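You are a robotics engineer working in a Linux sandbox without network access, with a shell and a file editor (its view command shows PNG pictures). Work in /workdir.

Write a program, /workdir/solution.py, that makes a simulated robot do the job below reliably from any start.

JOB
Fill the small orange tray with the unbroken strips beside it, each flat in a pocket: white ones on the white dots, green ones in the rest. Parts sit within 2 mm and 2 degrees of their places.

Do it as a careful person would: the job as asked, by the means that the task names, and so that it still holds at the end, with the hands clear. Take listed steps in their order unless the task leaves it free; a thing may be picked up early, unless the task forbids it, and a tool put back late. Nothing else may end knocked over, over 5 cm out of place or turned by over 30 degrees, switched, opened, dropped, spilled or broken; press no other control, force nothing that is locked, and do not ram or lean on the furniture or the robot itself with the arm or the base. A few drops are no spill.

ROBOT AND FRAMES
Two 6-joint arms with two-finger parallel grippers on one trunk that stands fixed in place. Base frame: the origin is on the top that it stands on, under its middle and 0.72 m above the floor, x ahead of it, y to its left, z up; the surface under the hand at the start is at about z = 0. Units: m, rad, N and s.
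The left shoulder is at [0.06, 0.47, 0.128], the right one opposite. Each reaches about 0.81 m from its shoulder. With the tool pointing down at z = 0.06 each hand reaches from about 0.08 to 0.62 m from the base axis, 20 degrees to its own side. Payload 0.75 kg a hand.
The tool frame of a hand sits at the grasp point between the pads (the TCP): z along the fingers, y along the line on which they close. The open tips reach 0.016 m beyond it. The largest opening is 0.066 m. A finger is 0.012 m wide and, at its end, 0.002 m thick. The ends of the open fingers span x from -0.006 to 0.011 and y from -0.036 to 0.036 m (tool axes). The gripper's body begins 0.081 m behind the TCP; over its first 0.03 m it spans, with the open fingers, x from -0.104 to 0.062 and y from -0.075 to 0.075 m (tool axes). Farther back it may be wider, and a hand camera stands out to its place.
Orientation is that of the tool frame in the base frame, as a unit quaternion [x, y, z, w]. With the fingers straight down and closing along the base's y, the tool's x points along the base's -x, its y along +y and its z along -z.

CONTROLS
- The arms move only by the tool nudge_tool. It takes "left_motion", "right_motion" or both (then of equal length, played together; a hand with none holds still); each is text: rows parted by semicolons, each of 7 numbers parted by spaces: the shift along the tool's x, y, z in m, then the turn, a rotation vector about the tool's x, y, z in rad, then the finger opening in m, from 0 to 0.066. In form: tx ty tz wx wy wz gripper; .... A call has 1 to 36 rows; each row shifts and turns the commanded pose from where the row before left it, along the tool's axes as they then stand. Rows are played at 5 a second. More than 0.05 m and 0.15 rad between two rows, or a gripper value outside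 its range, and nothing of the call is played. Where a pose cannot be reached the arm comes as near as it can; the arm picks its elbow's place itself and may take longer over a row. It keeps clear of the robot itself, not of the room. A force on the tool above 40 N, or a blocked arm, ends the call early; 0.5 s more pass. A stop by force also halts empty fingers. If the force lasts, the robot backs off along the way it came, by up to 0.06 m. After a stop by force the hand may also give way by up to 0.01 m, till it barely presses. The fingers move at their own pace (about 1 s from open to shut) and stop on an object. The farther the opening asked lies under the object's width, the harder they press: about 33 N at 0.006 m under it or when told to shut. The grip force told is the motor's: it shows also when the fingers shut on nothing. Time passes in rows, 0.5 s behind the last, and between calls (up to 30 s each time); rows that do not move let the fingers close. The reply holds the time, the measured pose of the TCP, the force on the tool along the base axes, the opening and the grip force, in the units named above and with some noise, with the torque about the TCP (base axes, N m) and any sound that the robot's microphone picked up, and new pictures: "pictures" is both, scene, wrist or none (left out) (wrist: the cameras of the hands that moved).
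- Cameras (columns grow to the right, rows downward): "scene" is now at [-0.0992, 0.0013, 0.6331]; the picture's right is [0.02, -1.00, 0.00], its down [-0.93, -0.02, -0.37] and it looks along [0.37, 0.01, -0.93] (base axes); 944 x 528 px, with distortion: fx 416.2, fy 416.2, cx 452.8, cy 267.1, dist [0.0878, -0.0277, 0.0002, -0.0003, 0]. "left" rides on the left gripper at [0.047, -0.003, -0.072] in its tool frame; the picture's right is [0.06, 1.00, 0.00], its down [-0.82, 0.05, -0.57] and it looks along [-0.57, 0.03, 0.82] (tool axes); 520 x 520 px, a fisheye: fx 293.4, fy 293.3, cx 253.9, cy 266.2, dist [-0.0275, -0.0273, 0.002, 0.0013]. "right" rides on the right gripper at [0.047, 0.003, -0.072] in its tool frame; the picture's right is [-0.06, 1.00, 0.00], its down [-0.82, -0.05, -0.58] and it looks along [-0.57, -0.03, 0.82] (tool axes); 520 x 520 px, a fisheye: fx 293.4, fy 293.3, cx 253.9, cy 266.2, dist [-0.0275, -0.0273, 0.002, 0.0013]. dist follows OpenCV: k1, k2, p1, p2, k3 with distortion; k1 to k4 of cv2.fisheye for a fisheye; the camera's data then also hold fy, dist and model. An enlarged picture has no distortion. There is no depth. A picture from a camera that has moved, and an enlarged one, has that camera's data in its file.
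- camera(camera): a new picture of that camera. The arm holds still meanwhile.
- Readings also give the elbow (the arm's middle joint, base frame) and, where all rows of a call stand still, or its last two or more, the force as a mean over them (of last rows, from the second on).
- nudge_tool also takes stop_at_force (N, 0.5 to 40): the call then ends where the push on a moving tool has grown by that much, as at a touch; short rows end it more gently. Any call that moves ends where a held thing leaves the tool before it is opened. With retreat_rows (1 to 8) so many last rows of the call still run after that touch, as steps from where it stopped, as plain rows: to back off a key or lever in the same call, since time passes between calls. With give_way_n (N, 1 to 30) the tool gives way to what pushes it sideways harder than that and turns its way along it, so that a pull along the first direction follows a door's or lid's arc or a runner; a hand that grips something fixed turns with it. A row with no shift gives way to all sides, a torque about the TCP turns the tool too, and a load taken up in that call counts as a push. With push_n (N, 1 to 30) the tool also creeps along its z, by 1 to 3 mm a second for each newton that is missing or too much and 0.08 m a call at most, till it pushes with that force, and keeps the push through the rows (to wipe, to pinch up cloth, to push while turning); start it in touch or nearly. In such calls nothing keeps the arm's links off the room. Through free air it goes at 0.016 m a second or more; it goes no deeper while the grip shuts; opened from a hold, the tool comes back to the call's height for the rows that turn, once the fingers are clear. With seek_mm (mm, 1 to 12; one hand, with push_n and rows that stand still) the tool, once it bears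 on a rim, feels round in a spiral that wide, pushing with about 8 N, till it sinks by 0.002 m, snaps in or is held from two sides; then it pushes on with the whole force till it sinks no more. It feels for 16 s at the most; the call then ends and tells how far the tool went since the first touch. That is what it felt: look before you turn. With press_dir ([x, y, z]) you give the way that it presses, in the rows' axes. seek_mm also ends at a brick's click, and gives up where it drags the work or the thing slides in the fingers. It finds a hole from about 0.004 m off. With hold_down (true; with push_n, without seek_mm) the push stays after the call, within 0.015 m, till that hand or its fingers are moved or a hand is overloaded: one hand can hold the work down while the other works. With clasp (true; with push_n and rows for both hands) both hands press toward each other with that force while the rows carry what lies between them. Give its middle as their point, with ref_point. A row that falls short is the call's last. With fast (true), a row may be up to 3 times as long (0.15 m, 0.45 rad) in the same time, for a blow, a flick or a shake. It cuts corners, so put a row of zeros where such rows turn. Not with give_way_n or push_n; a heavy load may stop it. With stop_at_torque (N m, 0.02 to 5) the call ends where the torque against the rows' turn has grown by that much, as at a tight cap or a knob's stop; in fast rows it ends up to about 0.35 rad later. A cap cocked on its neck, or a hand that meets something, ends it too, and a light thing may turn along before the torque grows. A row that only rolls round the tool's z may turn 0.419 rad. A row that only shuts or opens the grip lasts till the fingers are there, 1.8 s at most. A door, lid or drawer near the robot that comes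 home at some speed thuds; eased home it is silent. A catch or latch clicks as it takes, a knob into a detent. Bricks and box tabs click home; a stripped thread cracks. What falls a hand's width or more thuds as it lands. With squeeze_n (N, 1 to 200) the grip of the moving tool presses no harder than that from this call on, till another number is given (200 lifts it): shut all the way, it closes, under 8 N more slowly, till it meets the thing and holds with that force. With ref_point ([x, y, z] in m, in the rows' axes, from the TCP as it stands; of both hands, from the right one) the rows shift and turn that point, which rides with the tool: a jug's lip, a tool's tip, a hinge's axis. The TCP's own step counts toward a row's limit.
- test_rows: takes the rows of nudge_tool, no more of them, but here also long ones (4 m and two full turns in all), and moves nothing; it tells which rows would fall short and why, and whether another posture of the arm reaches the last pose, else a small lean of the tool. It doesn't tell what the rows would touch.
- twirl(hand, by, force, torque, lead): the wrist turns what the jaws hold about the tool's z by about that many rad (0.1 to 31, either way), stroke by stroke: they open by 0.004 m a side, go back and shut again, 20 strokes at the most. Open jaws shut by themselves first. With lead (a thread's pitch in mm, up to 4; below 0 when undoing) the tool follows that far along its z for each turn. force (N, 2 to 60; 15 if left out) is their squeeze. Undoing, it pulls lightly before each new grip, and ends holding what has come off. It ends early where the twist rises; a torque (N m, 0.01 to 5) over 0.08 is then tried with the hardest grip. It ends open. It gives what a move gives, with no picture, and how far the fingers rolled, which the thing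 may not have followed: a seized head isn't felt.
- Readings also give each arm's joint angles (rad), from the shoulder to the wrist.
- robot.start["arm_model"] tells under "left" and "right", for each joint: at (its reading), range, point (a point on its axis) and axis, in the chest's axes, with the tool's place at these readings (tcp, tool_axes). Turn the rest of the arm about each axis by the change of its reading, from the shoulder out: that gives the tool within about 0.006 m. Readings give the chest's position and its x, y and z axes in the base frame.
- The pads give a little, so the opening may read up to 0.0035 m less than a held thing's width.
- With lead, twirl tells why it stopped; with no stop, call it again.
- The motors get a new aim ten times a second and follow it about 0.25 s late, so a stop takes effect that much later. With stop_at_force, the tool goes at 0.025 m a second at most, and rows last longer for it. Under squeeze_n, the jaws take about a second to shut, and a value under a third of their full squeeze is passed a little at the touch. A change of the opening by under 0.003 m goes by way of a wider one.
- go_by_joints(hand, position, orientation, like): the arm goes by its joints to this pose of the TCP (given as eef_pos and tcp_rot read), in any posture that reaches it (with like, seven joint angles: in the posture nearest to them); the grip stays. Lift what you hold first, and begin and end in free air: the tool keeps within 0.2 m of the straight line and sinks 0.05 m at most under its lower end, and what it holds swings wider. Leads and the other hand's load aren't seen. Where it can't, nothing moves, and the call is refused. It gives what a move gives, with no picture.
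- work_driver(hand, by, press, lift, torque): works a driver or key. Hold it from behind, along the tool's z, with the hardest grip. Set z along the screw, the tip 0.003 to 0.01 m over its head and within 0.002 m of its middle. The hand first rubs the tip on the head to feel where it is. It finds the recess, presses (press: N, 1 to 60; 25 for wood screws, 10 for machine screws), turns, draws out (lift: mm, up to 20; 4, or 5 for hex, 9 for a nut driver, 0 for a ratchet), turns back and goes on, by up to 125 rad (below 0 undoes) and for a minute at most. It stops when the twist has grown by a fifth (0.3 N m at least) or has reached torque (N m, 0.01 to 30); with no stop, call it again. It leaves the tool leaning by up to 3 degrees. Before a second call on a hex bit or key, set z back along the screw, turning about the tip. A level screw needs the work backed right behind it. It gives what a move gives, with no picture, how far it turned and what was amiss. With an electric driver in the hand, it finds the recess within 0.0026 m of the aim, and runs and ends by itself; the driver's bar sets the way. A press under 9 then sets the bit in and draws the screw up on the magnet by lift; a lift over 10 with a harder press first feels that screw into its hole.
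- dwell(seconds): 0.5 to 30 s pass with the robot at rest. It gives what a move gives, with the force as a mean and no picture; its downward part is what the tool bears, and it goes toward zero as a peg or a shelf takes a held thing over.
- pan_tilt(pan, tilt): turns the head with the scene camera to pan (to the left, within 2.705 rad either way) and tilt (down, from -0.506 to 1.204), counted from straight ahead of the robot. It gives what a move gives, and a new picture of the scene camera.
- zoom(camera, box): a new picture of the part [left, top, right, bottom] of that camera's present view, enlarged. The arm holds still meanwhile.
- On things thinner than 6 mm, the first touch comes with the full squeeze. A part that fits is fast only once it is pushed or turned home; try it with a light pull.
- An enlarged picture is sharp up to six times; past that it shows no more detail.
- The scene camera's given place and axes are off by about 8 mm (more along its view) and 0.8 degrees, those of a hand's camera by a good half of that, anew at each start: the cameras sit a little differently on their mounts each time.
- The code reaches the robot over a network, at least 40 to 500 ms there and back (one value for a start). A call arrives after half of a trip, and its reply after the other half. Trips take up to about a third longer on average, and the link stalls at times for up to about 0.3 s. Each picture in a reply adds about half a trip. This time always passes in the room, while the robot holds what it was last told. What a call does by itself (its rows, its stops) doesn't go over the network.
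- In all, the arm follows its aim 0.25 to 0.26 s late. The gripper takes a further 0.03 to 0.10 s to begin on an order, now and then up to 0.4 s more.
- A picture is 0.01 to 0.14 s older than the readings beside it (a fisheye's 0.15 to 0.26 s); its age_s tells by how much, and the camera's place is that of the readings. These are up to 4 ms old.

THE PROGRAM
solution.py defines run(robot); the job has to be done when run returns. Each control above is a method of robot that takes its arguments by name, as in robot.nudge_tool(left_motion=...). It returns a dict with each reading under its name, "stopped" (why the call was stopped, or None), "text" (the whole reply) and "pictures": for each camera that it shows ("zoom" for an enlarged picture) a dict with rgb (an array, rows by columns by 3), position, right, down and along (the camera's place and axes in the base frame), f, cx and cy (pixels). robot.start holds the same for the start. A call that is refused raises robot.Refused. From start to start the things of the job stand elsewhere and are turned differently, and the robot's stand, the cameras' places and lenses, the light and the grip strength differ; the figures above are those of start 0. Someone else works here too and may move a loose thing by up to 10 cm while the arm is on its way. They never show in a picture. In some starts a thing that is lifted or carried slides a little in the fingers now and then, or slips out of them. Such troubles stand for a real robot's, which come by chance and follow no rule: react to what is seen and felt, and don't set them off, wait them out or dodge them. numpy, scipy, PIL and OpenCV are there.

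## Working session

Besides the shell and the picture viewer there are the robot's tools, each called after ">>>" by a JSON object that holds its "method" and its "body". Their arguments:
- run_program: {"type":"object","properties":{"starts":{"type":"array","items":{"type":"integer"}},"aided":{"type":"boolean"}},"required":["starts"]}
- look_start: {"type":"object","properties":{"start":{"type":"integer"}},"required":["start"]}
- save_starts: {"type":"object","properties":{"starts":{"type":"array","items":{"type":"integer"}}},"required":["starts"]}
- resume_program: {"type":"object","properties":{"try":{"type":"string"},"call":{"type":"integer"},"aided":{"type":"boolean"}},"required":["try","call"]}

Start 0 reads:
time_s: 0.0
left_eef_pos: [0.3348, 0.1113, 0.2049]
left_tcp_rot: [0.002, 1.0, 0.009, -0.007]
left_wrist_force: [-0.3, 0.6, 0.3]
left_torque: [-0.03, 0.01, 0.03]
left_finger_gap: 0.066
left_finger_force: 0.0
left_joint angles: [0.916, 0.34, 0.0, 1.183, 0.002, 1.641, 0.911]
left_elbow: [0.1552, 0.3461, 0.3912]
right_eef_pos: [0.4068, -0.2497, 0.2056]
right_tcp_rot: [-0.002, 1.0, -0.006, -0.01]
right_wrist_force: [0.2, 0.1, 1.1]
right_torque: [-0.02, 0.01, 0.01]
right_finger_gap: 0.066
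right_finger_force: 0.2
right_joint angles: [0.565, 0.192, 0.0, 1.398, 0.0, 1.574, 0.56]
right_elbow: [0.1581, -0.408, 0.4111]
chest position: [-0.0001, 0.0, 0.128]
chest axes: [[1.0, -0.0002, 0.0], [0.0002, 1.0, 0.0], [0.0, 0.0, 1.0]]
head pan, tilt: [0.019, 1.189]
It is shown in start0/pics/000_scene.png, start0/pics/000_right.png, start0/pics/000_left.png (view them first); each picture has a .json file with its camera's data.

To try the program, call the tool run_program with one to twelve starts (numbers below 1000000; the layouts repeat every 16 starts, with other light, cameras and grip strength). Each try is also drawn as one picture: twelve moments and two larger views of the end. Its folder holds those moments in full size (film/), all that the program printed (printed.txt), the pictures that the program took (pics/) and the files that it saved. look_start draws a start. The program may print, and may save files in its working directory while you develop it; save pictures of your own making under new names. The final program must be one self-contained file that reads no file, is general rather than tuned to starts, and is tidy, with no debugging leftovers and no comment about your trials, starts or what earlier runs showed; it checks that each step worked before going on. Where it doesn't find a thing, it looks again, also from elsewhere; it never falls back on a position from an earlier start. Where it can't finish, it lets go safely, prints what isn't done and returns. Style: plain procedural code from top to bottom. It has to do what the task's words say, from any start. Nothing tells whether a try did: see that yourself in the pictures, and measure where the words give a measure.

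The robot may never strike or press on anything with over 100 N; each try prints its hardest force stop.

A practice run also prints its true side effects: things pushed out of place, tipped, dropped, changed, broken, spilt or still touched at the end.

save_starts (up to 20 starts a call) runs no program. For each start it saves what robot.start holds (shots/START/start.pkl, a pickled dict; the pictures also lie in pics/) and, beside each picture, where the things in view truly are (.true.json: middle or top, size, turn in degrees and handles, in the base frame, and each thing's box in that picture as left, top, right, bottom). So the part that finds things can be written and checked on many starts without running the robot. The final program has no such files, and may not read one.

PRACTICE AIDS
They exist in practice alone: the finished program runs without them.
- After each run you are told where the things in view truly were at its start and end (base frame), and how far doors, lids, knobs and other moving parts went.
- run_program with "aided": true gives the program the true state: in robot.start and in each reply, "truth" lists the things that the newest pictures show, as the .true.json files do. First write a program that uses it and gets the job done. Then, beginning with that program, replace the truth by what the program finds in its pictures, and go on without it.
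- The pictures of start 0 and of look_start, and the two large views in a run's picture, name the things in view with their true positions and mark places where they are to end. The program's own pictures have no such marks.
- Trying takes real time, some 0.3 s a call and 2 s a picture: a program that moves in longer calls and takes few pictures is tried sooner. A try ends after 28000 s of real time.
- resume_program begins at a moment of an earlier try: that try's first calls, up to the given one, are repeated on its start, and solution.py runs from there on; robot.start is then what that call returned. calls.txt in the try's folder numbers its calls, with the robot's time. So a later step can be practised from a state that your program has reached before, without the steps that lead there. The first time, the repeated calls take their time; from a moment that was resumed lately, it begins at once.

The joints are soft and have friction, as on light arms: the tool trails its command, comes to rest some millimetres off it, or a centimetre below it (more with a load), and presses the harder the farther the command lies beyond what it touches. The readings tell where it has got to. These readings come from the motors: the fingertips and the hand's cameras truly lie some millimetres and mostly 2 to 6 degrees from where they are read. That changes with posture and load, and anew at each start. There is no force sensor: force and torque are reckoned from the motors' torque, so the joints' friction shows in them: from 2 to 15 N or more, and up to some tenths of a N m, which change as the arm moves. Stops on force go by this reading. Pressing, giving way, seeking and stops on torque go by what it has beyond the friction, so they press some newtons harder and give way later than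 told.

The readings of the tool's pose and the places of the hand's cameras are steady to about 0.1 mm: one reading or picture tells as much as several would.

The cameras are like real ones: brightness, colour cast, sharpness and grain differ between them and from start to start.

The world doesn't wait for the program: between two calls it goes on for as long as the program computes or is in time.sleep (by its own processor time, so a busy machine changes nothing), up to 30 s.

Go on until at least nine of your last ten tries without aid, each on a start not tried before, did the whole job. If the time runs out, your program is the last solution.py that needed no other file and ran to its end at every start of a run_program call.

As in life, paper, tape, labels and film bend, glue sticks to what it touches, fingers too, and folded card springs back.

```bash
cd /workdir; ls -laR . | head -50; cat start0/pics/*.json; nproc; free -g; python3 -c "import cv2, numpy, scipy; print(cv2.__version__, numpy.__version__, scipy.__version__)"
```

```text
.:
total 16
drwxr-xr-x  4 agent agent 4096 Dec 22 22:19 .
drwxr-xr-x 22 root  root  4096 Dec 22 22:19 ..
drwxr-xr-x  2 agent agent 4096 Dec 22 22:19 pics
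drwxr-xr-x  3 agent agent 4096 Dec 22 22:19 start0

./pics:
total 8
drwxr-xr-x 2 agent agent 4096 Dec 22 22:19 .
drwxr-xr-x 4 agent agent 4096 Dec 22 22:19 ..

./start0:
total 12
drwxr-xr-x 3 agent agent 4096 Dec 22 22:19 .
drwxr-xr-x 4 agent agent 4096 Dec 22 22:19 ..
drwxr-xr-x 2 agent agent 4096 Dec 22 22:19 pics

./start0/pics:
total 1664
drwxr-xr-x 2 agent agent   4096 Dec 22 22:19 .
drwxr-xr-x 3 agent agent   4096 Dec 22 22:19 ..
-rw-r--r-- 1 agent agent    272 Jan  1  1970 000_left.json
-rw-r--r-- 1 agent agent 462364 Jan  1  1970 000_left.png
-rw-r--r-- 1 agent agent    276 Jan  1  1970 000_right.json
-rw-r--r-- 1 agent agent 425758 Jan  1  1970 000_right.png
-rw-r--r-- 1 agent agent    278 Jan  1  1970 000_scene.json
-rw-r--r-- 1 agent agent 793470 Jan  1  1970 000_scene.png
{"position": [0.2884, 0.1083, 0.2778], "right": [-0.0549, 0.9983, 0.0183], "down": [0.8242, 0.035, 0.5652], "along": [0.5636, 0.046, -0.8248], "f": 293.4, "cx": 253.9, "cy": 266.2, "fy": 293.3, "dist": [-0.0275, -0.0273, 0.002, 0.0013], "model": "fisheye", "age_s": 0.219}{"position": [0.3613, -0.2466, 0.2779], "right": [0.0551, 0.9984, -0.0133], "down": [0.8269, -0.0381, 0.5611], "along": [0.5596, -0.042, -0.8277], "f": 293.4, "cx": 253.9, "cy": 266.2, "fy": 293.3, "dist": [-0.0275, -0.0273, 0.002, 0.0013], "model": "fisheye", "age_s": 0.177}{"position": [-0.0992, 0.0013, 0.6331], "right": [0.0196, -0.9998, 0.0], "down": [-0.9273, -0.0182, -0.3738], "along": [0.3737, 0.0073, -0.9275], "f": 416.2, "cx": 452.8, "cy": 267.1, "fy": 416.2, "dist": [0.0878, -0.0277, 0.0002, -0.0003, 0], "model": "radial", "age_s": 0.031}2
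               total        used        free      shared  buff/cache   available
Mem:               3           0           3           0           0           3
Swap:              0           0           0
4.12.0 2.3.5 1.16.1
```

View /workdir/start0/pics/000_scene.png

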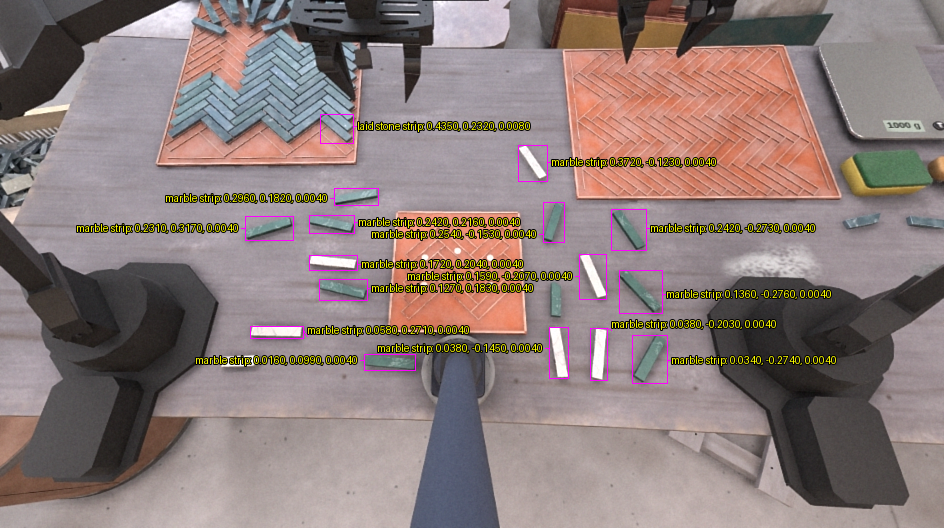

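View /workdir/start0/pics/000_right.png

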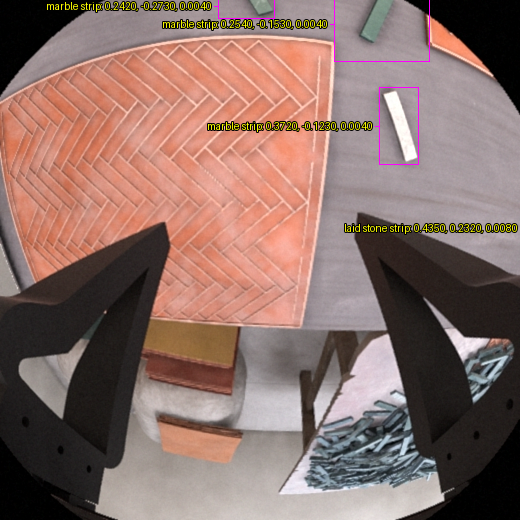

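View /workdir/start0/pics/000_left.png

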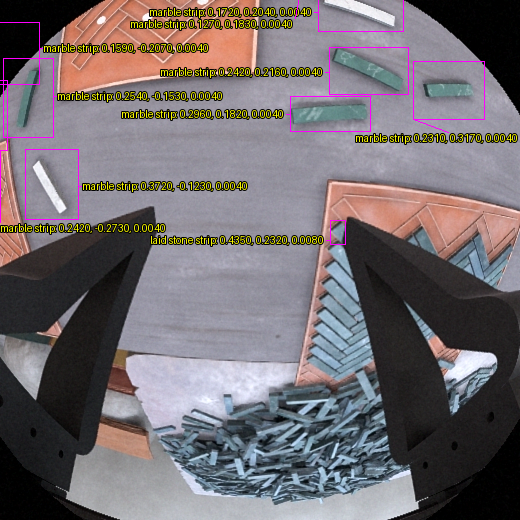

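>>> {"method": "save_starts", "body": {"starts": [0,1,2,3,4,5,6,7,8,9,10,11,12,13,14,15]}}

```text
shots/0: start.pkl, pics/000_scene.true.json, pics/000_right.true.json, pics/000_left.true.json
shots/1: start.pkl, pics/000_scene.true.json, pics/000_right.true.json, pics/000_left.true.json
shots/2: start.pkl, pics/000_scene.true.json, pics/000_right.true.json, pics/000_left.true.json
shots/3: start.pkl, pics/000_scene.true.json, pics/000_right.true.json, pics/000_left.true.json
shots/4: start.pkl, pics/000_scene.true.json, pics/000_right.true.json, pics/000_left.true.json
shots/5: start.pkl, pics/000_scene.true.json, pics/000_right.true.json, pics/000_left.true.json
shots/6: start.pkl, pics/000_scene.true.json, pics/000_right.true.json, pics/000_left.true.json
shots/7: start.pkl, pics/000_scene.true.json, pics/000_right.true.json, pics/000_left.true.json
shots/8: start.pkl, pics/000_scene.true.json, pics/000_right.true.json, pics/000_left.true.json
shots/9: start.pkl, pics/000_scene.true.json, pics/000_right.true.json, pics/000_left.true.json
shots/10: start.pkl, pics/000_scene.true.json, pics/000_right.true.json, pics/000_left.true.json
shots/11: start.pkl, pics/000_scene.true.json, pics/000_right.true.json, pics/000_left.true.json
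shots/12: start.pkl, pics/000_scene.true.json, pics/000_right.true.json, pics/000_left.true.json
shots/13: start.pkl, pics/000_scene.true.json, pics/000_right.true.json, pics/000_left.true.json
shots/14: start.pkl, pics/000_scene.true.json, pics/000_right.true.json, pics/000_left.true.json
shots/15: start.pkl, pics/000_scene.true.json, pics/000_right.true.json, pics/000_left.true.json
```

>>> {"method": "look_start", "body": {"start": 1}}

```text
time_s: 0.0
left_eef_pos: [0.2866, 0.0139, 0.2042]
left_tcp_rot: [0.004, 1.0, 0.01, -0.005]
left_wrist_force: [0.6, 1.3, -0.6]
left_torque: [0.0, 0.0, -0.01]
left_finger_gap: 0.0659
left_finger_force: 0.0
left_joint angles: [1.108, 0.613, 0.0, 0.74, 0.002, 1.812, 1.101]
left_elbow: [0.1589, 0.272, 0.339]
right_eef_pos: [0.3204, -0.2687, 0.2744]
right_tcp_rot: [-0.001, 1.0, -0.006, -0.007]
right_wrist_force: [0.2, 0.8, 0.4]
right_torque: [0.0, 0.0, -0.03]
right_finger_gap: 0.0659
right_finger_force: 0.0
right_joint angles: [0.658, -0.079, 0.0, 1.508, 0.0, 1.731, 0.654]
right_elbow: [0.0879, -0.4481, 0.4322]
chest position: [0.0001, 0.0, 0.1279]
chest axes: [[1.0, -0.0002, 0.0], [0.0002, 1.0, 0.0], [0.0, 0.0, 1.0]]
head pan, tilt: [0.414, 1.201]
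pictures: runs/002_start1/pics/000_scene.png, runs/002_start1/pics/000_right.png, runs/002_start1/pics/000_left.png
```

```bash
cd /workdir; ls shots/0 shots/0/pics; cat shots/0/pics/000_scene.true.json; python3 -c "
import pickle
d=pickle.load(open('shots/0/start.pkl','rb'))
for k,v in d.items():
    if k=='pictures':
        for c,p in v.items(): print(c,{a:(b if a!='rgb' else b.shape) for a,b in p.items()})
    else: print(k,repr(v))
"
```

```text
shots/0:
pics
start.pkl

shots/0/pics:
000_left.json
000_left.png
000_left.true.json
000_right.json
000_right.png
000_right.true.json
000_scene.json
000_scene.png
000_scene.true.json
{"time_s": 0.0, "things": [{"name": "marble strip", "centre": [0.242, 0.216, 0.004], "size": [0.072, 0.014, 0.008], "yaw": -101.0, "tilt": 0, "foot_top_z": [0.0, 0.008], "box": [309, 215, 354, 233]}, {"name": "marble strip", "centre": [0.172, 0.204, 0.004], "size": [0.072, 0.014, 0.008], "yaw": -95.0, "tilt": 0, "foot_top_z": [0.0, 0.008], "box": [309, 255, 357, 270]}, {"name": "marble strip", "centre": [0.254, -0.153, 0.004], "size": [0.072, 0.014, 0.008], "yaw": -19.0, "tilt": 0, "foot_top_z": [0.0, 0.008], "box": [543, 202, 564, 242]}, {"name": "marble strip", "centre": [0.372, -0.123, 0.004], "size": [0.072, 0.014, 0.008], "yaw": 28.0, "tilt": 0, "foot_top_z": [0.0, 0.008], "box": [518, 145, 547, 181]}, {"name": "marble strip", "centre": [0.136, -0.276, 0.004], "size": [0.072, 0.014, 0.008], "yaw": 37.0, "tilt": 0, "foot_top_z": [0.0, 0.008], "box": [619, 270, 662, 313]}, {"name": "marble strip", "centre": [0.242, -0.273, 0.004], "size": [0.072, 0.014, 0.008], "yaw": 25.0, "tilt": 0, "foot_top_z": [0.0, 0.008], "box": [611, 209, 646, 250]}, {"name": "marble strip", "centre": [0.038, -0.145, 0.004], "size": [0.072, 0.014, 0.008], "yaw": 5.0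, "tilt": 0, "foot_top_z": [0.0, 0.008], "box": [549, 327, 568, 378]}, {"name": "marble strip", "centre": [0.016, 0.099, 0.004], "size": [0.072, 0.014, 0.008], "yaw": -94.0, "tilt": 0, "foot_top_z": [0.0, 0.008], "box": [364, 354, 415, 370]}, {"name": "marble strip", "centre": [0.058, 0.271, 0.004], "size": [0.072, 0.014, 0.008], "yaw": -90.0, "tilt": 0, "foot_top_z": [0.0, 0.008], "box": [250, 326, 303, 338]}, {"name": "marble strip", "centre": [0.127, 0.183, 0.004], "size": [0.072, 0.014, 0.008], "yaw": -103.0, "tilt": 0, "foot_top_z": [0.0, 0.008], "box": [319, 279, 367, 300]}, {"name": "marble strip", "centre": [0.231, 0.317, 0.004], "size": [0.072, 0.014, 0.008], "yaw": -68.0, "tilt": 0, "foot_top_z": [0.0, 0.008], "box": [245, 216, 293, 240]}, {"name": "marble strip", "centre": [0.159, -0.207, 0.004], "size": [0.072, 0.014, 0.008], "yaw": 16.0, "tilt": 0, "foot_top_z": [0.0, 0.008], "box": [579, 254, 606, 299]}, {"name": "marble strip", "centre": [0.034, -0.274, 0.004], "size": [0.072, 0.014, 0.008], "yaw": -34.0, "tilt": 0, "foot_top_z": [0.0, 0.008], "box": [632, 335, 667, 383]}, {"name": "marble strip", "centre": [0.038, -0.203, 0.004], "size": [0.072, 0.014, 0.008], "yaw": -11.0, "tilt": 0, "foot_top_z": [0.0, 0.008], "box": [590, 328, 607, 380]}, {"name": "marble strip", "centre": [0.296, 0.182, 0.004], "size": [0.072, 0.014, 0.008], "yaw": -77.0, "tilt": 0, "foot_top_z": [0.0, 0.008], "box": [334, 188, 378, 205]}, {"name": "laid stone strip", "centre": [0.435, 0.232, 0.008], "size": [0.072, 0.014, 0.008], "yaw": 48.0, "tilt": 0, "foot_top_z": [0.004, 0.012], "box": [320, 114, 353, 143]}]}stopped None
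text 'time_s: 0.0\nleft_eef_pos: [0.3348, 0.1113, 0.2049]\nleft_tcp_rot: [0.002, 1.0, 0.009, -0.007]\nleft_wrist_force: [-0.3, 0.6, 0.3]\nleft_torque: [-0.03, 0.01, 0.03]\nleft_finger_gap: 0.066\nleft_finger_force: 0.0\nleft_joint angles: [0.916, 0.34, 0.0, 1.183, 0.002, 1.641, 0.911]\nleft_elbow: [0.1552, 0.3461, 0.3912]\nright_eef_pos: [0.4068, -0.2497, 0.2056]\nright_tcp_rot: [-0.002, 1.0, -0.006, -0.01]\nright_wrist_force: [0.2, 0.1, 1.1]\nright_torque: [-0.02, 0.01, 0.01]\nright_finger_gap: 0.066\nright_finger_force: 0.2\nright_joint angles: [0.565, 0.192, 0.0, 1.398, 0.0, 1.574, 0.56]\nright_elbow: [0.1581, -0.408, 0.4111]\nchest position: [-0.0001, 0.0, 0.128]\nchest axes: [[1.0, -0.0002, 0.0], [0.0002, 1.0, 0.0], [0.0, 0.0, 1.0]]\nhead pan, tilt: [0.019, 1.189]'
time_s 0.0
left_eef_pos [0.3348, 0.1113, 0.2049]
left_tcp_rot [0.002, 1.0, 0.009, -0.007]
left_wrist_force [-0.3, 0.6, 0.3]
left_torque [-0.03, 0.01, 0.03]
left_finger_gap 0.066
left_finger_force 0.0
left_joint angles [0.916, 0.34, 0.0, 1.183, 0.002, 1.641, 0.911]
left_elbow [0.1552, 0.3461, 0.3912]
right_eef_pos [0.4068, -0.2497, 0.2056]
right_tcp_rot [-0.002, 1.0, -0.006, -0.01]
right_wrist_force [0.2, 0.1, 1.1]
right_torque [-0.02, 0.01, 0.01]
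right_finger_gap 0.066
right_finger_force 0.2
right_joint angles [0.565, 0.192, 0.0, 1.398, 0.0, 1.574, 0.56]
right_elbow [0.1581, -0.408, 0.4111]
chest position [-0.0001, 0.0, 0.128]
chest axes [[1.0, -0.0002, 0.0], [0.0002, 1.0, 0.0], [0.0, 0.0, 1.0]]
head pan, tilt [0.019, 1.189]
scene {'position': array([-0.0992,  0.0013,  0.6331]), 'right': array([ 0.0196, -0.9998,  0.    ]), 'down': array([-0.9273, -0.0182, -0.3738]), 'along': array([ 0.3737,  0.0073, -0.9275]), 'f': 416.2, 'cx': 452.8, 'cy': 267.1, 'fy': 416.2, 'dist': array([ 0.0878, -0.0277,  0.0002, -0.0003,  0.    ]), 'model': 'radial', 'age_s': 0.031, 'rgb': (528, 944, 3)}
right {'position': array([ 0.3613, -0.2466,  0.2779]), 'right': array([ 0.0551,  0.9984, -0.0133]), 'down': array([ 0.8269, -0.0381,  0.5611]), 'along': array([ 0.5596, -0.042 , -0.8277]), 'f': 293.4, 'cx': 253.9, 'cy': 266.2, 'fy': 293.3, 'dist': array([-0.0275, -0.0273,  0.002 ,  0.0013]), 'model': 'fisheye', 'age_s': 0.177, 'rgb': (520, 520, 3)}
left {'position': array([0.2884, 0.1083, 0.2778]), 'right': array([-0.0549,  0.9983,  0.0183]), 'down': array([0.8242, 0.035 , 0.5652]), 'along': array([ 0.5636,  0.046 , -0.8248]), 'f': 293.4, 'cx': 253.9, 'cy': 266.2, 'fy': 293.3, 'dist': array([-0.0275, -0.0273,  0.002 ,  0.0013]), 'model': 'fisheye', 'age_s': 0.219, 'rgb': (520, 520, 3)}
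arm_model {'left': {'at': [0.91665, 0.34121, 0.0, 1.18351, 0.00122, 1.63974, 0.91089], 'range': [[-3.05433, 3.05433], [-1.81514, 1.22173], [0.0, 0.0], [0.03491, 3.10669], [-3.05433, 3.05433], [-1.8326, 2.19911], [-3.05433, 3.05433]], 'point': [[0.06, 0.47, -0.048], [0.06, 0.47, 0.0], [0.06, 0.47, 0.0], [0.1552, 0.3458, 0.2628], [0.2768, 0.1873, 0.2721], [0.3376, 0.108, 0.2767], [0.336, 0.1098, 0.1719]], 'axis': [[0.0, 0.0, -1.0], [0.7935, 0.6085, 0.0], [0.0, 0.0, 0.0], [0.7935, 0.6085, 0.0], [-0.6079, 0.7927, -0.0461], [0.7936, 0.6085, -0.0012], [0.0148, -0.0174, 0.9997]], 'slides': [False, False, False, False, False, False, False], 'tcp': [0.3347, 0.1115, 0.077], 'tool_axes': [[-0.9999, 0.0048, 0.0141], [0.0051, 0.9998, 0.0174], [-0.014, 0.0174, -0.9998]]}, 'right': {'at': [0.56566, 0.19199, 0.0, 1.39801, 0.00017, 1.57446, 0.56025], 'range': [[-3.05433, 3.05433], [-1.81514, 1.22173], [0.0, 0.0], [0.03491, 3.10669], [-3.05433, 3.05433], [-1.8326, 2.19911], [-3.05433, 3.05433]], 'point': [[0.06, -0.47, -0.048], [0.06, -0.47, 0.0], [0.06, -0.47, 0.0], [0.1577, -0.408, 0.2832], [0.3265, -0.3008, 0.2793], [0.4109, -0.2472, 0.2774], [0.4089, -0.2485, 0.1727]], 'axis': [[0.0, 0.0, 1.0], [-0.536, 0.8442, 0.0], [0.0, 0.0, 0.0], [-0.536, 0.8442, 0.0], [0.844, 0.5359, -0.0193], [-0.536, 0.8442, 0.0001], [-0.0195, -0.0122, -0.9997]], 'slides': [False, False, False, False, False, False, False], 'tcp': [0.4071, -0.2496, 0.0777], 'tool_axes': [[-0.9998, -0.0046, 0.0187], [-0.0048, 0.9999, -0.0121], [-0.0187, -0.0122, -0.9998]]}}
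```

View /workdir/runs/002_start1/pics/000_scene.png

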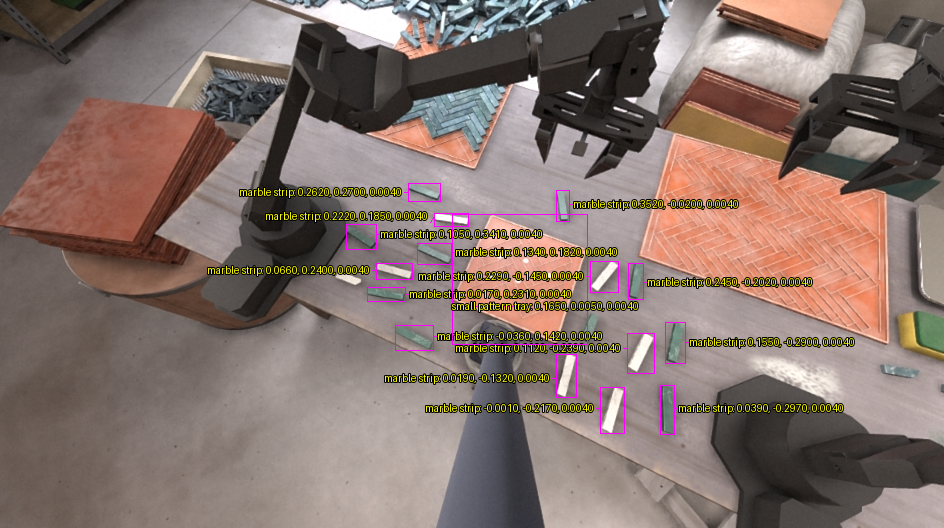

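View /workdir/shots/0/pics/000_scene.png

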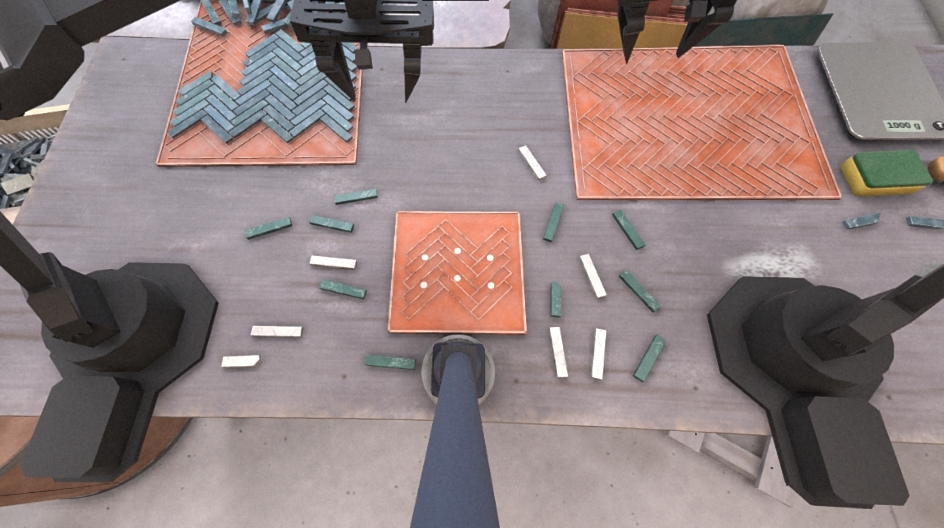

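```bash
cd /workdir; mkdir -p dev; cat > dev/overview.py <<'EOF'
import pickle, json, numpy as np, cv2
def project(p, P):
    d = P - p['position']
    x, y, z = d@p['right'], d@p['down'], d@p['along']
    a, b = x/z, y/z
    k = p['dist']
    r2=a*a+b*b
    s=1+k[0]*r2+k[1]*r2*r2+k[4]*r2**3
    u=a*s+2*k[2]*a*b+k[3]*(r2+2*a*a); v=b*s+k[2]*(r2+2*b*b)+2*k[3]*a*b
    return p['f']*u+p['cx'], p['fy']*v+p['cy']
ims=[]
for s in range(16):
    d=pickle.load(open(f'shots/{s}/start.pkl','rb'))
    p=d['pictures']['scene']
    X,Y=np.meshgrid(np.arange(0.5,-0.12,-0.00125),np.arange(0.45,-0.45,-0.00125),indexing='ij')
    u,v=project(p,np.stack([X,Y,0*X],-1))
    im=cv2.remap(p['rgb'],u.astype('f4'),v.astype('f4'),cv2.INTER_CUBIC)[...,::-1].copy()
    cv2.putText(im,str(s),(10,30),0,1,(0,255,255),2)
    ims.append(im)
    t=json.load(open(f'shots/{s}/pics/000_scene.true.json'))['things']
    from collections import Counter
    print(s,d['head pan, tilt'],Counter(x['name'] for x in t), d['left_eef_pos'], d['right_eef_pos'], d['chest position'])
    for x in t:
        if x['name']!='marble strip': print('   ',x)
for k in range(4):
    cv2.imwrite(f'dev/ov{k}.png',np.vstack([np.hstack(ims[4*k:4*k+2]),np.hstack(ims[4*k+2:4*k+4])]))
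EOF
python3 dev/overview.py
```

```text
0 [0.019, 1.189] Counter({'marble strip': 15, 'laid stone strip': 1}) [0.3348, 0.1113, 0.2049] [0.4068, -0.2497, 0.2056] [-0.0001, 0.0, 0.128]
    {'name': 'laid stone strip', 'centre': [0.435, 0.232, 0.008], 'size': [0.072, 0.014, 0.008], 'yaw': 48.0, 'tilt': 0, 'foot_top_z': [0.004, 0.012], 'box': [320, 114, 353, 143]}
1 [0.414, 1.201] Counter({'marble strip': 15, 'small pattern tray': 1}) [0.2866, 0.0139, 0.2042] [0.3204, -0.2687, 0.2744] [0.0001, 0.0, 0.1279]
    {'name': 'small pattern tray', 'centre': [0.165, 0.005, 0.004], 'size': [0.208, 0.208, 0.008], 'yaw': -89.0, 'tilt': 0, 'foot_top_z': [0.0, 0.009], 'box': [452, 214, 587, 344]}
2 [0.246, 1.201] Counter({'marble strip': 15, 'laid stone strip': 1}) [0.3946, 0.4713, 0.221] [0.3619, -0.4015, 0.2288] [0.0001, 0.0, 0.128]
    {'name': 'laid stone strip', 'centre': [0.424, 0.442, 0.008], 'size': [0.072, 0.014, 0.008], 'yaw': 48.0, 'tilt': 0, 'foot_top_z': [0.004, 0.012], 'box': [296, 78, 321, 109]}
3 [0.414, 1.201] Counter({'marble strip': 15, 'empty tray': 1}) [0.2875, 0.0009, 0.2038] [0.4475, -0.4009, 0.2301] [0.0002, -0.0, 0.1279]
    {'name': 'empty tray', 'centre': [0.472, -0.402, 0.003], 'size': [0.34, 0.418, 0.007], 'yaw': 1.0, 'tilt': 0, 'foot_top_z': [0.0, 0.007], 'box': [651, 103, 922, 337]}
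4 [-0.248, 1.201] Counter({'marble strip': 15, 'empty tray': 1}) [0.3514, 0.0221, 0.2038] [0.372, -0.3819, 0.2449] [0.0, -0.0, 0.128]
    {'name': 'empty tray', 'centre': [0.472, -0.402, 0.003], 'size': [0.34, 0.418, 0.007], 'yaw': 1.0, 'tilt': 0, 'foot_top_z': [0.0, 0.007], 'box': [453, 44, 662, 187]}
5 [0.106, 1.173] Counter({'marble strip': 15, 'small pattern tray': 1}) [0.2869, 0.0153, 0.2039] [0.2651, -0.3243, 0.3275] [0.0001, 0.0002, 0.128]
    {'name': 'small pattern tray', 'centre': [0.165, 0.005, 0.004], 'size': [0.208, 0.208, 0.008], 'yaw': -89.0, 'tilt': 0, 'foot_top_z': [0.0, 0.009], 'box': [406, 215, 523, 324]}
6 [0.335, 1.201] Counter({'marble strip': 15, 'small pattern tray': 1}) [0.2877, -0.0112, 0.2038] [0.3166, -0.3932, 0.3149] [0.0, -0.0, 0.1279]
    {'name': 'small pattern tray', 'centre': [0.165, 0.005, 0.004], 'size': [0.208, 0.208, 0.008], 'yaw': -89.0, 'tilt': 0, 'foot_top_z': [0.0, 0.009], 'box': [435, 210, 562, 333]}
7 [0.075, 1.138] Counter({'marble strip': 15, 'small pattern tray': 1}) [0.3475, 0.0561, 0.2038] [0.3049, -0.1772, 0.238] [0.0, 0.0, 0.1279]
    {'name': 'small pattern tray', 'centre': [0.165, 0.005, 0.004], 'size': [0.208, 0.208, 0.008], 'yaw': -89.0, 'tilt': 0, 'foot_top_z': [0.0, 0.009], 'box': [389, 230, 524, 357]}
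8 [-0.033, 1.173] Counter({'marble strip': 15, 'laid stone strip': 1}) [0.3371, 0.1025, 0.205] [0.3643, -0.2033, 0.2275] [0.0001, -0.0002, 0.128]
    {'name': 'laid stone strip', 'centre': [0.435, 0.232, 0.008], 'size': [0.072, 0.014, 0.008], 'yaw': 48.0, 'tilt': 0, 'foot_top_z': [0.004, 0.012], 'box': [313, 128, 345, 153]}
9 [0.272, 1.133] Counter({'marble strip': 15, 'small pattern tray': 1}) [0.2869, 0.0164, 0.204] [0.2719, -0.2265, 0.3272] [-0.0001, -0.0001, 0.1281]
    {'name': 'small pattern tray', 'centre': [0.165, 0.005, 0.004], 'size': [0.208, 0.208, 0.008], 'yaw': -89.0, 'tilt': 0, 'foot_top_z': [0.0, 0.009], 'box': [431, 223, 581, 369]}
10 [-0.288, 1.161] Counter({'marble strip': 15, 'small pattern tray': 1}) [0.2872, -0.0016, 0.2033] [0.3046, -0.287, 0.3332] [0.0001, -0.0, 0.128]
    {'name': 'small pattern tray', 'centre': [0.165, 0.005, 0.004], 'size': [0.208, 0.208, 0.008], 'yaw': -89.0, 'tilt': 0, 'foot_top_z': [0.0, 0.009], 'box': [336, 218, 472, 350]}
11 [0.251, 1.201] Counter({'marble strip': 15, 'empty tray': 1}) [0.3513, 0.0243, 0.2036] [0.4114, -0.4151, 0.2407] [0.0, -0.0002, 0.1279]
    {'name': 'empty tray', 'centre': [0.472, -0.402, 0.003], 'size': [0.34, 0.418, 0.007], 'yaw': 1.0, 'tilt': 0, 'foot_top_z': [0.0, 0.007], 'box': [601, 82, 845, 266]}
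12 [0.096, 1.134] Counter({'marble strip': 15, 'laid stone strip': 1}) [0.343, 0.0795, 0.2044] [0.3298, -0.2575, 0.2719] [0.0001, -0.0002, 0.128]
    {'name': 'laid stone strip', 'centre': [0.435, 0.232, 0.008], 'size': [0.072, 0.014, 0.008], 'yaw': 48.0, 'tilt': 0, 'foot_top_z': [0.004, 0.012], 'box': [353, 141, 382, 168]}
13 [-0.003, 1.189] Counter({'marble strip': 15, 'small pattern tray': 1}) [0.3524, 0.0234, 0.2067] [0.2882, -0.2048, 0.2805] [0.0002, -0.0, 0.128]
    {'name': 'small pattern tray', 'centre': [0.165, 0.005, 0.004], 'size': [0.208, 0.208, 0.008], 'yaw': -89.0, 'tilt': 0, 'foot_top_z': [0.0, 0.009], 'box': [381, 211, 507, 324]}
14 [0.255, 1.173] Counter({'marble strip': 15, 'small pattern tray': 1}) [0.3495, 0.043, 0.2039] [0.3275, -0.2587, 0.2344] [-0.0, 0.0002, 0.1279]
    {'name': 'small pattern tray', 'centre': [0.165, 0.005, 0.004], 'size': [0.208, 0.208, 0.008], 'yaw': -89.0, 'tilt': 0, 'foot_top_z': [0.0, 0.009], 'box': [419, 207, 562, 345]}
15 [0.12, 1.201] Counter({'marble strip': 15, 'small pattern tray': 1}) [0.3496, 0.0437, 0.2041] [0.2932, -0.2994, 0.3284] [0.0, -0.0001, 0.1281]
    {'name': 'small pattern tray', 'centre': [0.165, 0.005, 0.004], 'size': [0.208, 0.208, 0.008], 'yaw': -89.0, 'tilt': 0, 'foot_top_z': [0.0, 0.009], 'box': [405, 203, 527, 318]}
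```

View /workdir/dev/ov0.png

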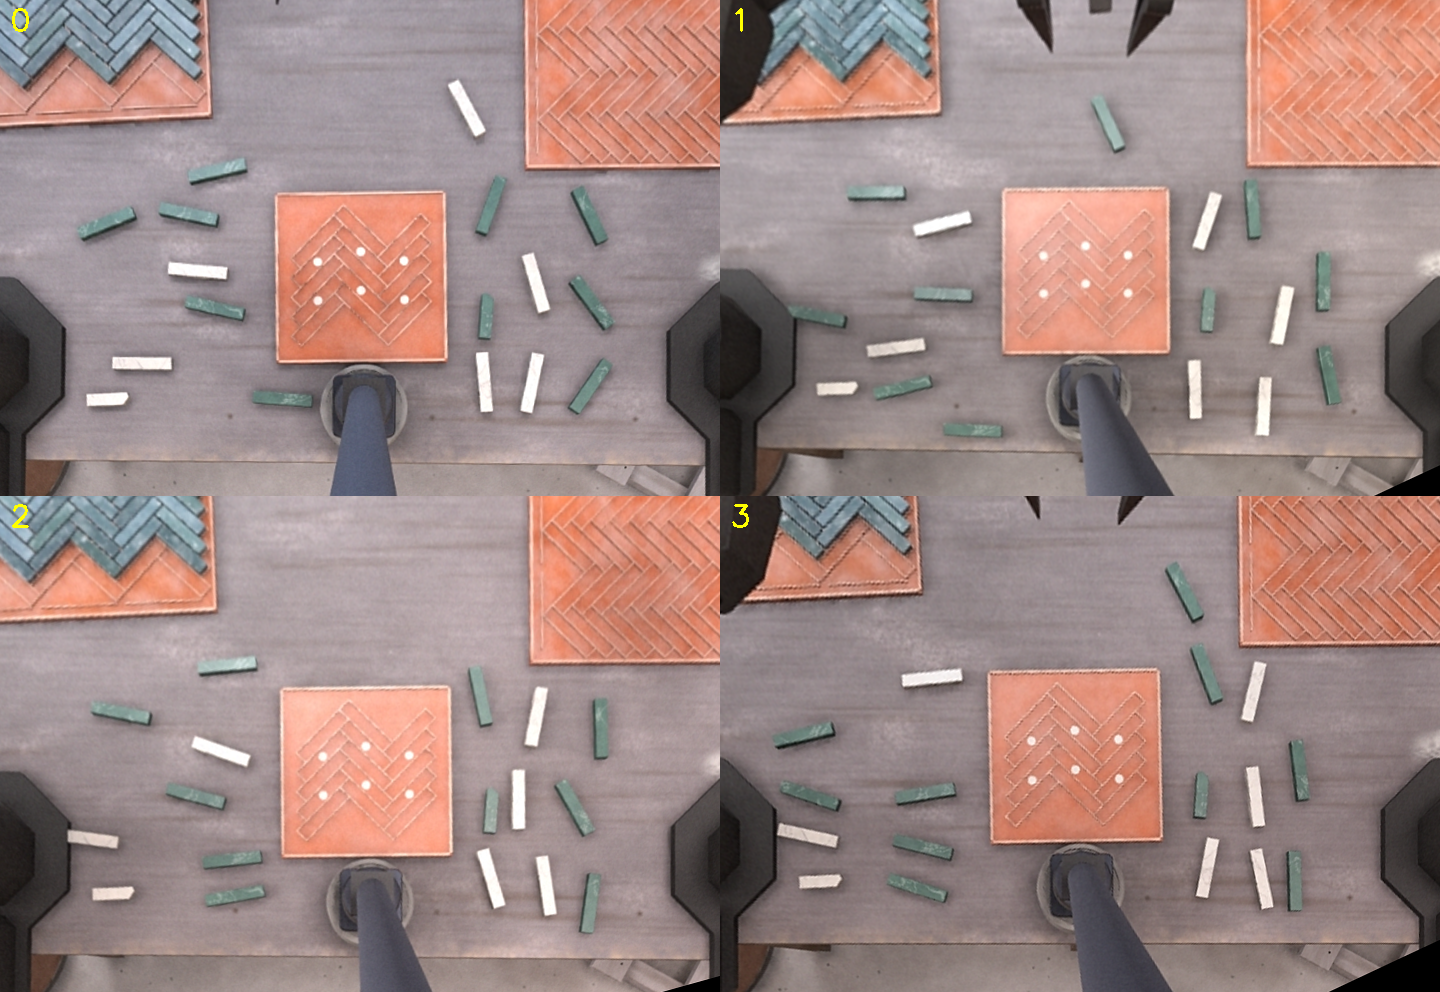

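View /workdir/dev/ov1.png

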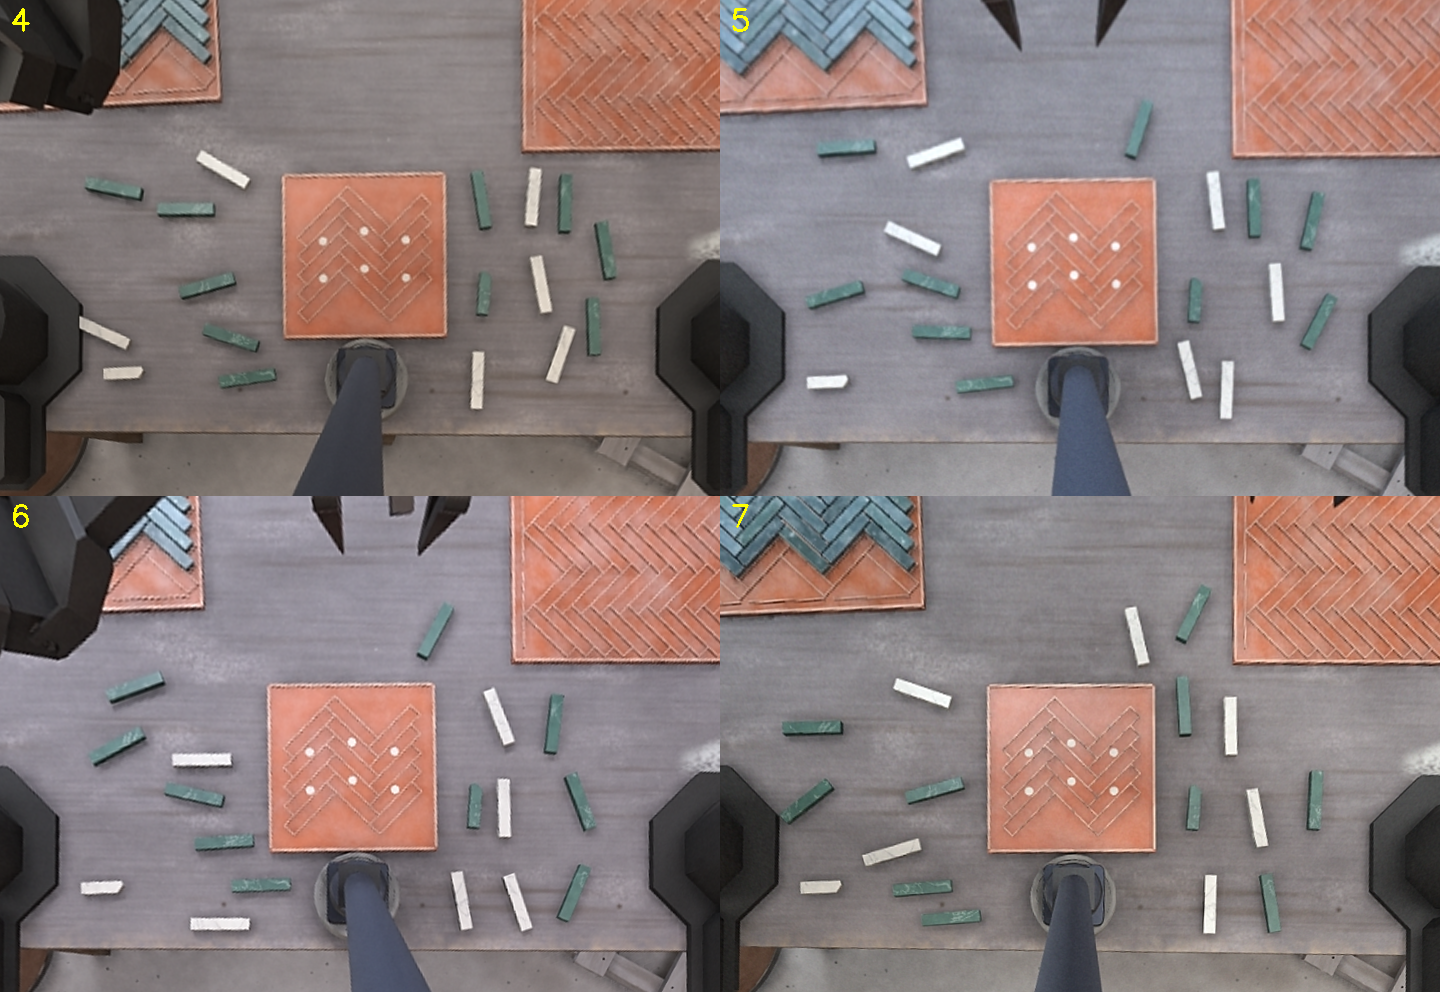

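View /workdir/dev/ov2.png

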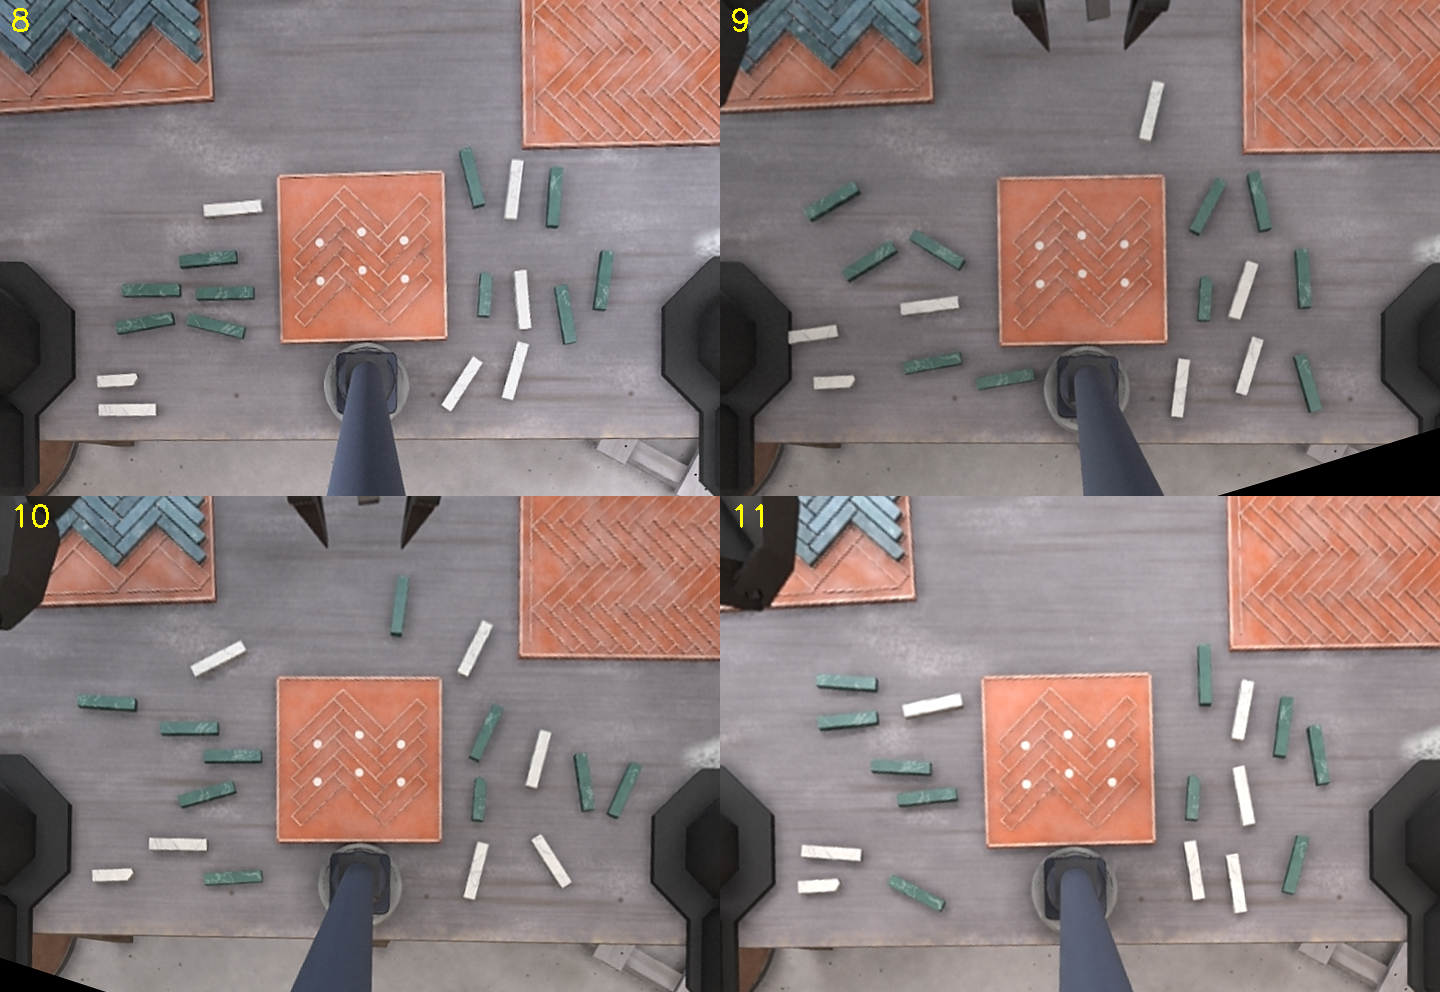

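View /workdir/dev/ov3.png

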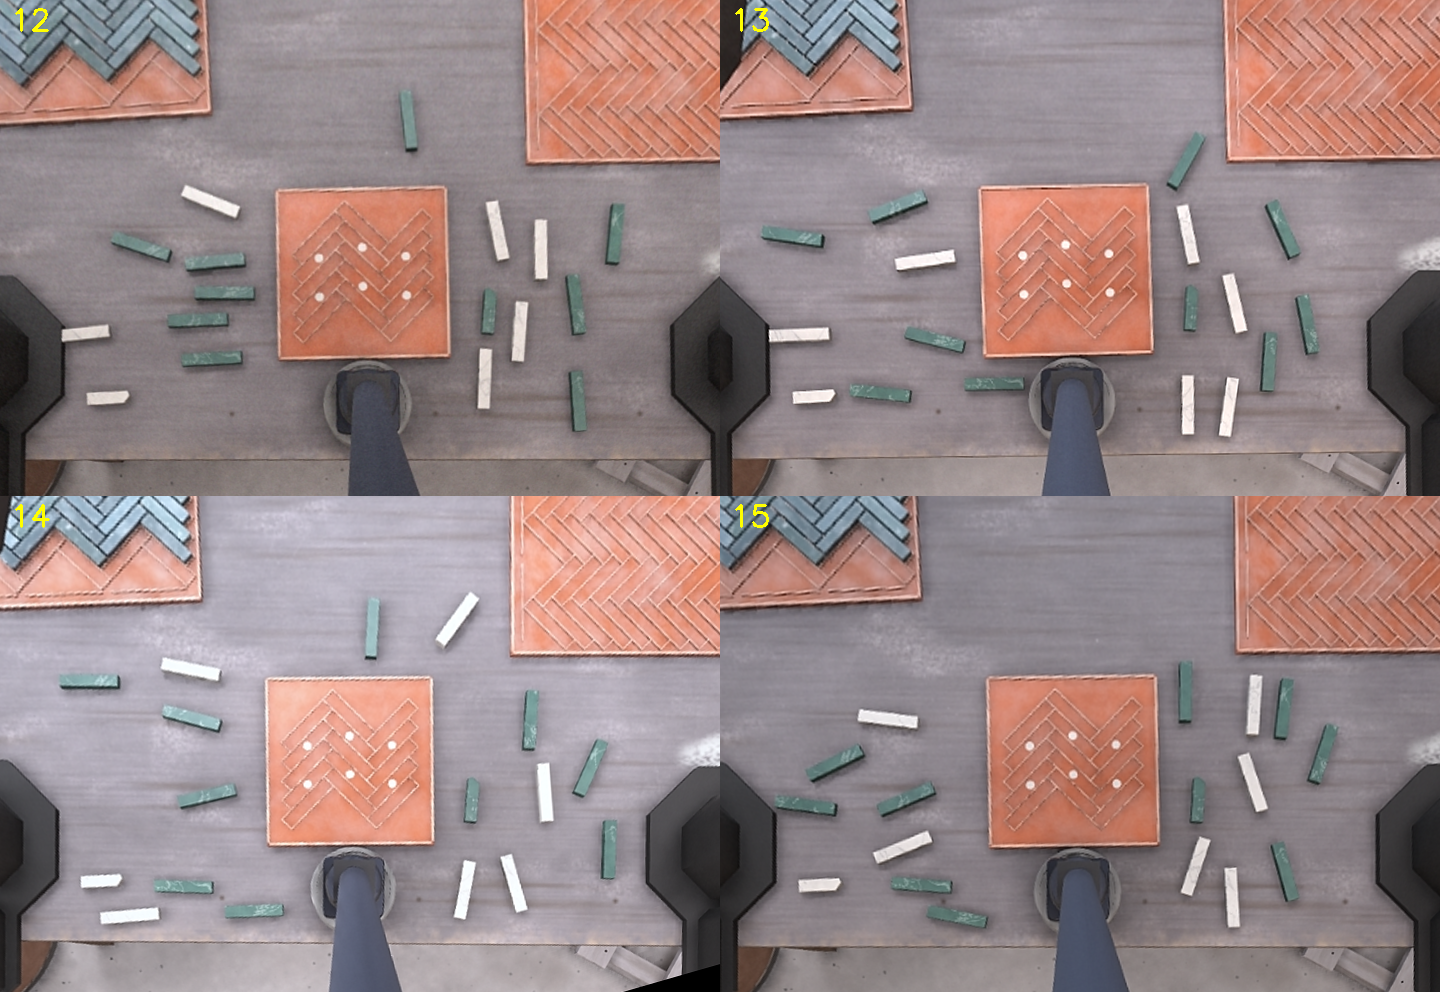

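```bash
cd /workdir; df -h . | tail -1; cat > solution.py <<'EOF'
import numpy as np, pickle, time
from scipy.spatial.transform import Rotation as Rot

def down(yaw):
    return Rot.from_euler('z', yaw).as_matrix() @ np.diag([-1., 1, -1])

def rows_to(p0, R0, p1, R1, gap, step=0.03, turn=0.12, n=None):
    w = Rot.from_matrix(R0.T @ R1).as_rotvec()
    if n is None:
        n = max(1, int(np.ceil(np.linalg.norm(p1 - p0) / step)), int(np.ceil(np.linalg.norm(w) / turn)))
    out = []
    R = R0
    for i in range(n):
        out.append([*(R.T @ (p1 - p0) / n), *(w / n), gap])
        R = R @ Rot.from_rotvec(w / n).as_matrix()
    return out
def txt(rows): return '; '.join(' '.join('%.6f' % v for v in r) for r in rows)

def run(robot):
    log = []
    def rec(tag, r):
        log.append((tag, r)); print('==', tag); print(r['text']); return r
    def short(tag, r, h='left'):
        log.append((tag, r)); print(tag, r['time_s'], r[h+'_eef_pos'], r[h+'_tcp_rot'], r[h+'_joint angles'], r[h+'_wrist_force'], r[h+'_finger_gap'], r['stopped']); return r
    s = robot.start
    rec('zoom', robot.zoom(camera='scene', box=[378, 195, 538, 345]))
    p = np.array(s['left_eef_pos']); R = Rot.from_quat(s['left_tcp_rot']).as_matrix()
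    rec('zero', robot.nudge_tool(left_motion='0 0 0 0 0 0 0.066'))
    for i in range(3):
        short('zero', robot.nudge_tool(left_motion='0 0 0 0 0 0 0.066'))
    for tp, yaw in [([0.105, 0.341, 0.02], -1.57), ([0.016, 0.09, 0.02], -1.57), ([0.016, 0.09, 0.02], 1.3), ([0.11, 0.0, 0.02], -2.356),([0.11, -0.05, 0.02], -2.356), ([0.11, 0.0, 0.02], 0.785)]:
        rec('test %s %s' % (tp, yaw), robot.test_rows(left_motion=txt(rows_to(p, R, np.array(tp), down(yaw), 0.03, n=1))))
    p1 = np.array([0.165, 0.03, 0.10]); R1 = down(-0.785)
    rec('move', robot.nudge_tool(left_motion=txt(rows_to(p, R, p1, R1, 0.03)), pictures='both'))
    p, R = p1, R1
    short('dwell', robot.dwell(seconds=1))
    p1 = np.array([0.165, 0.03, 0.05])
    short('move', robot.nudge_tool(left_motion=txt(rows_to(p, R, p1, R1, 0.014)), pictures='wrist'))
    p, R = p1, R1
    short('dwell', robot.dwell(seconds=1))
    rec('cam', robot.camera(camera='left'))
    rec('zoom', robot.zoom(camera='left', box=[130, 100, 390, 360]))
    rec('zoom', robot.zoom(camera='left', box=[0, 0, 520, 520]))
    rec('zoom', robot.zoom(camera='scene', box=[378, 195, 538, 345]))
    for ax in range(3):
        for sg in (1, -1):
            for i in range(8):
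                d = np.zeros(3); d[ax] = sg * 0.001
                short('step %d %d' % (ax, sg), robot.nudge_tool(left_motion=txt(rows_to(p, R, p + d, R, 0.014))))
                p = p + d
    pickle.dump(log, open('log.pkl', 'wb'))
EOF
```

```text
/dev/vda        252G  1.4G   80G   2% /
```

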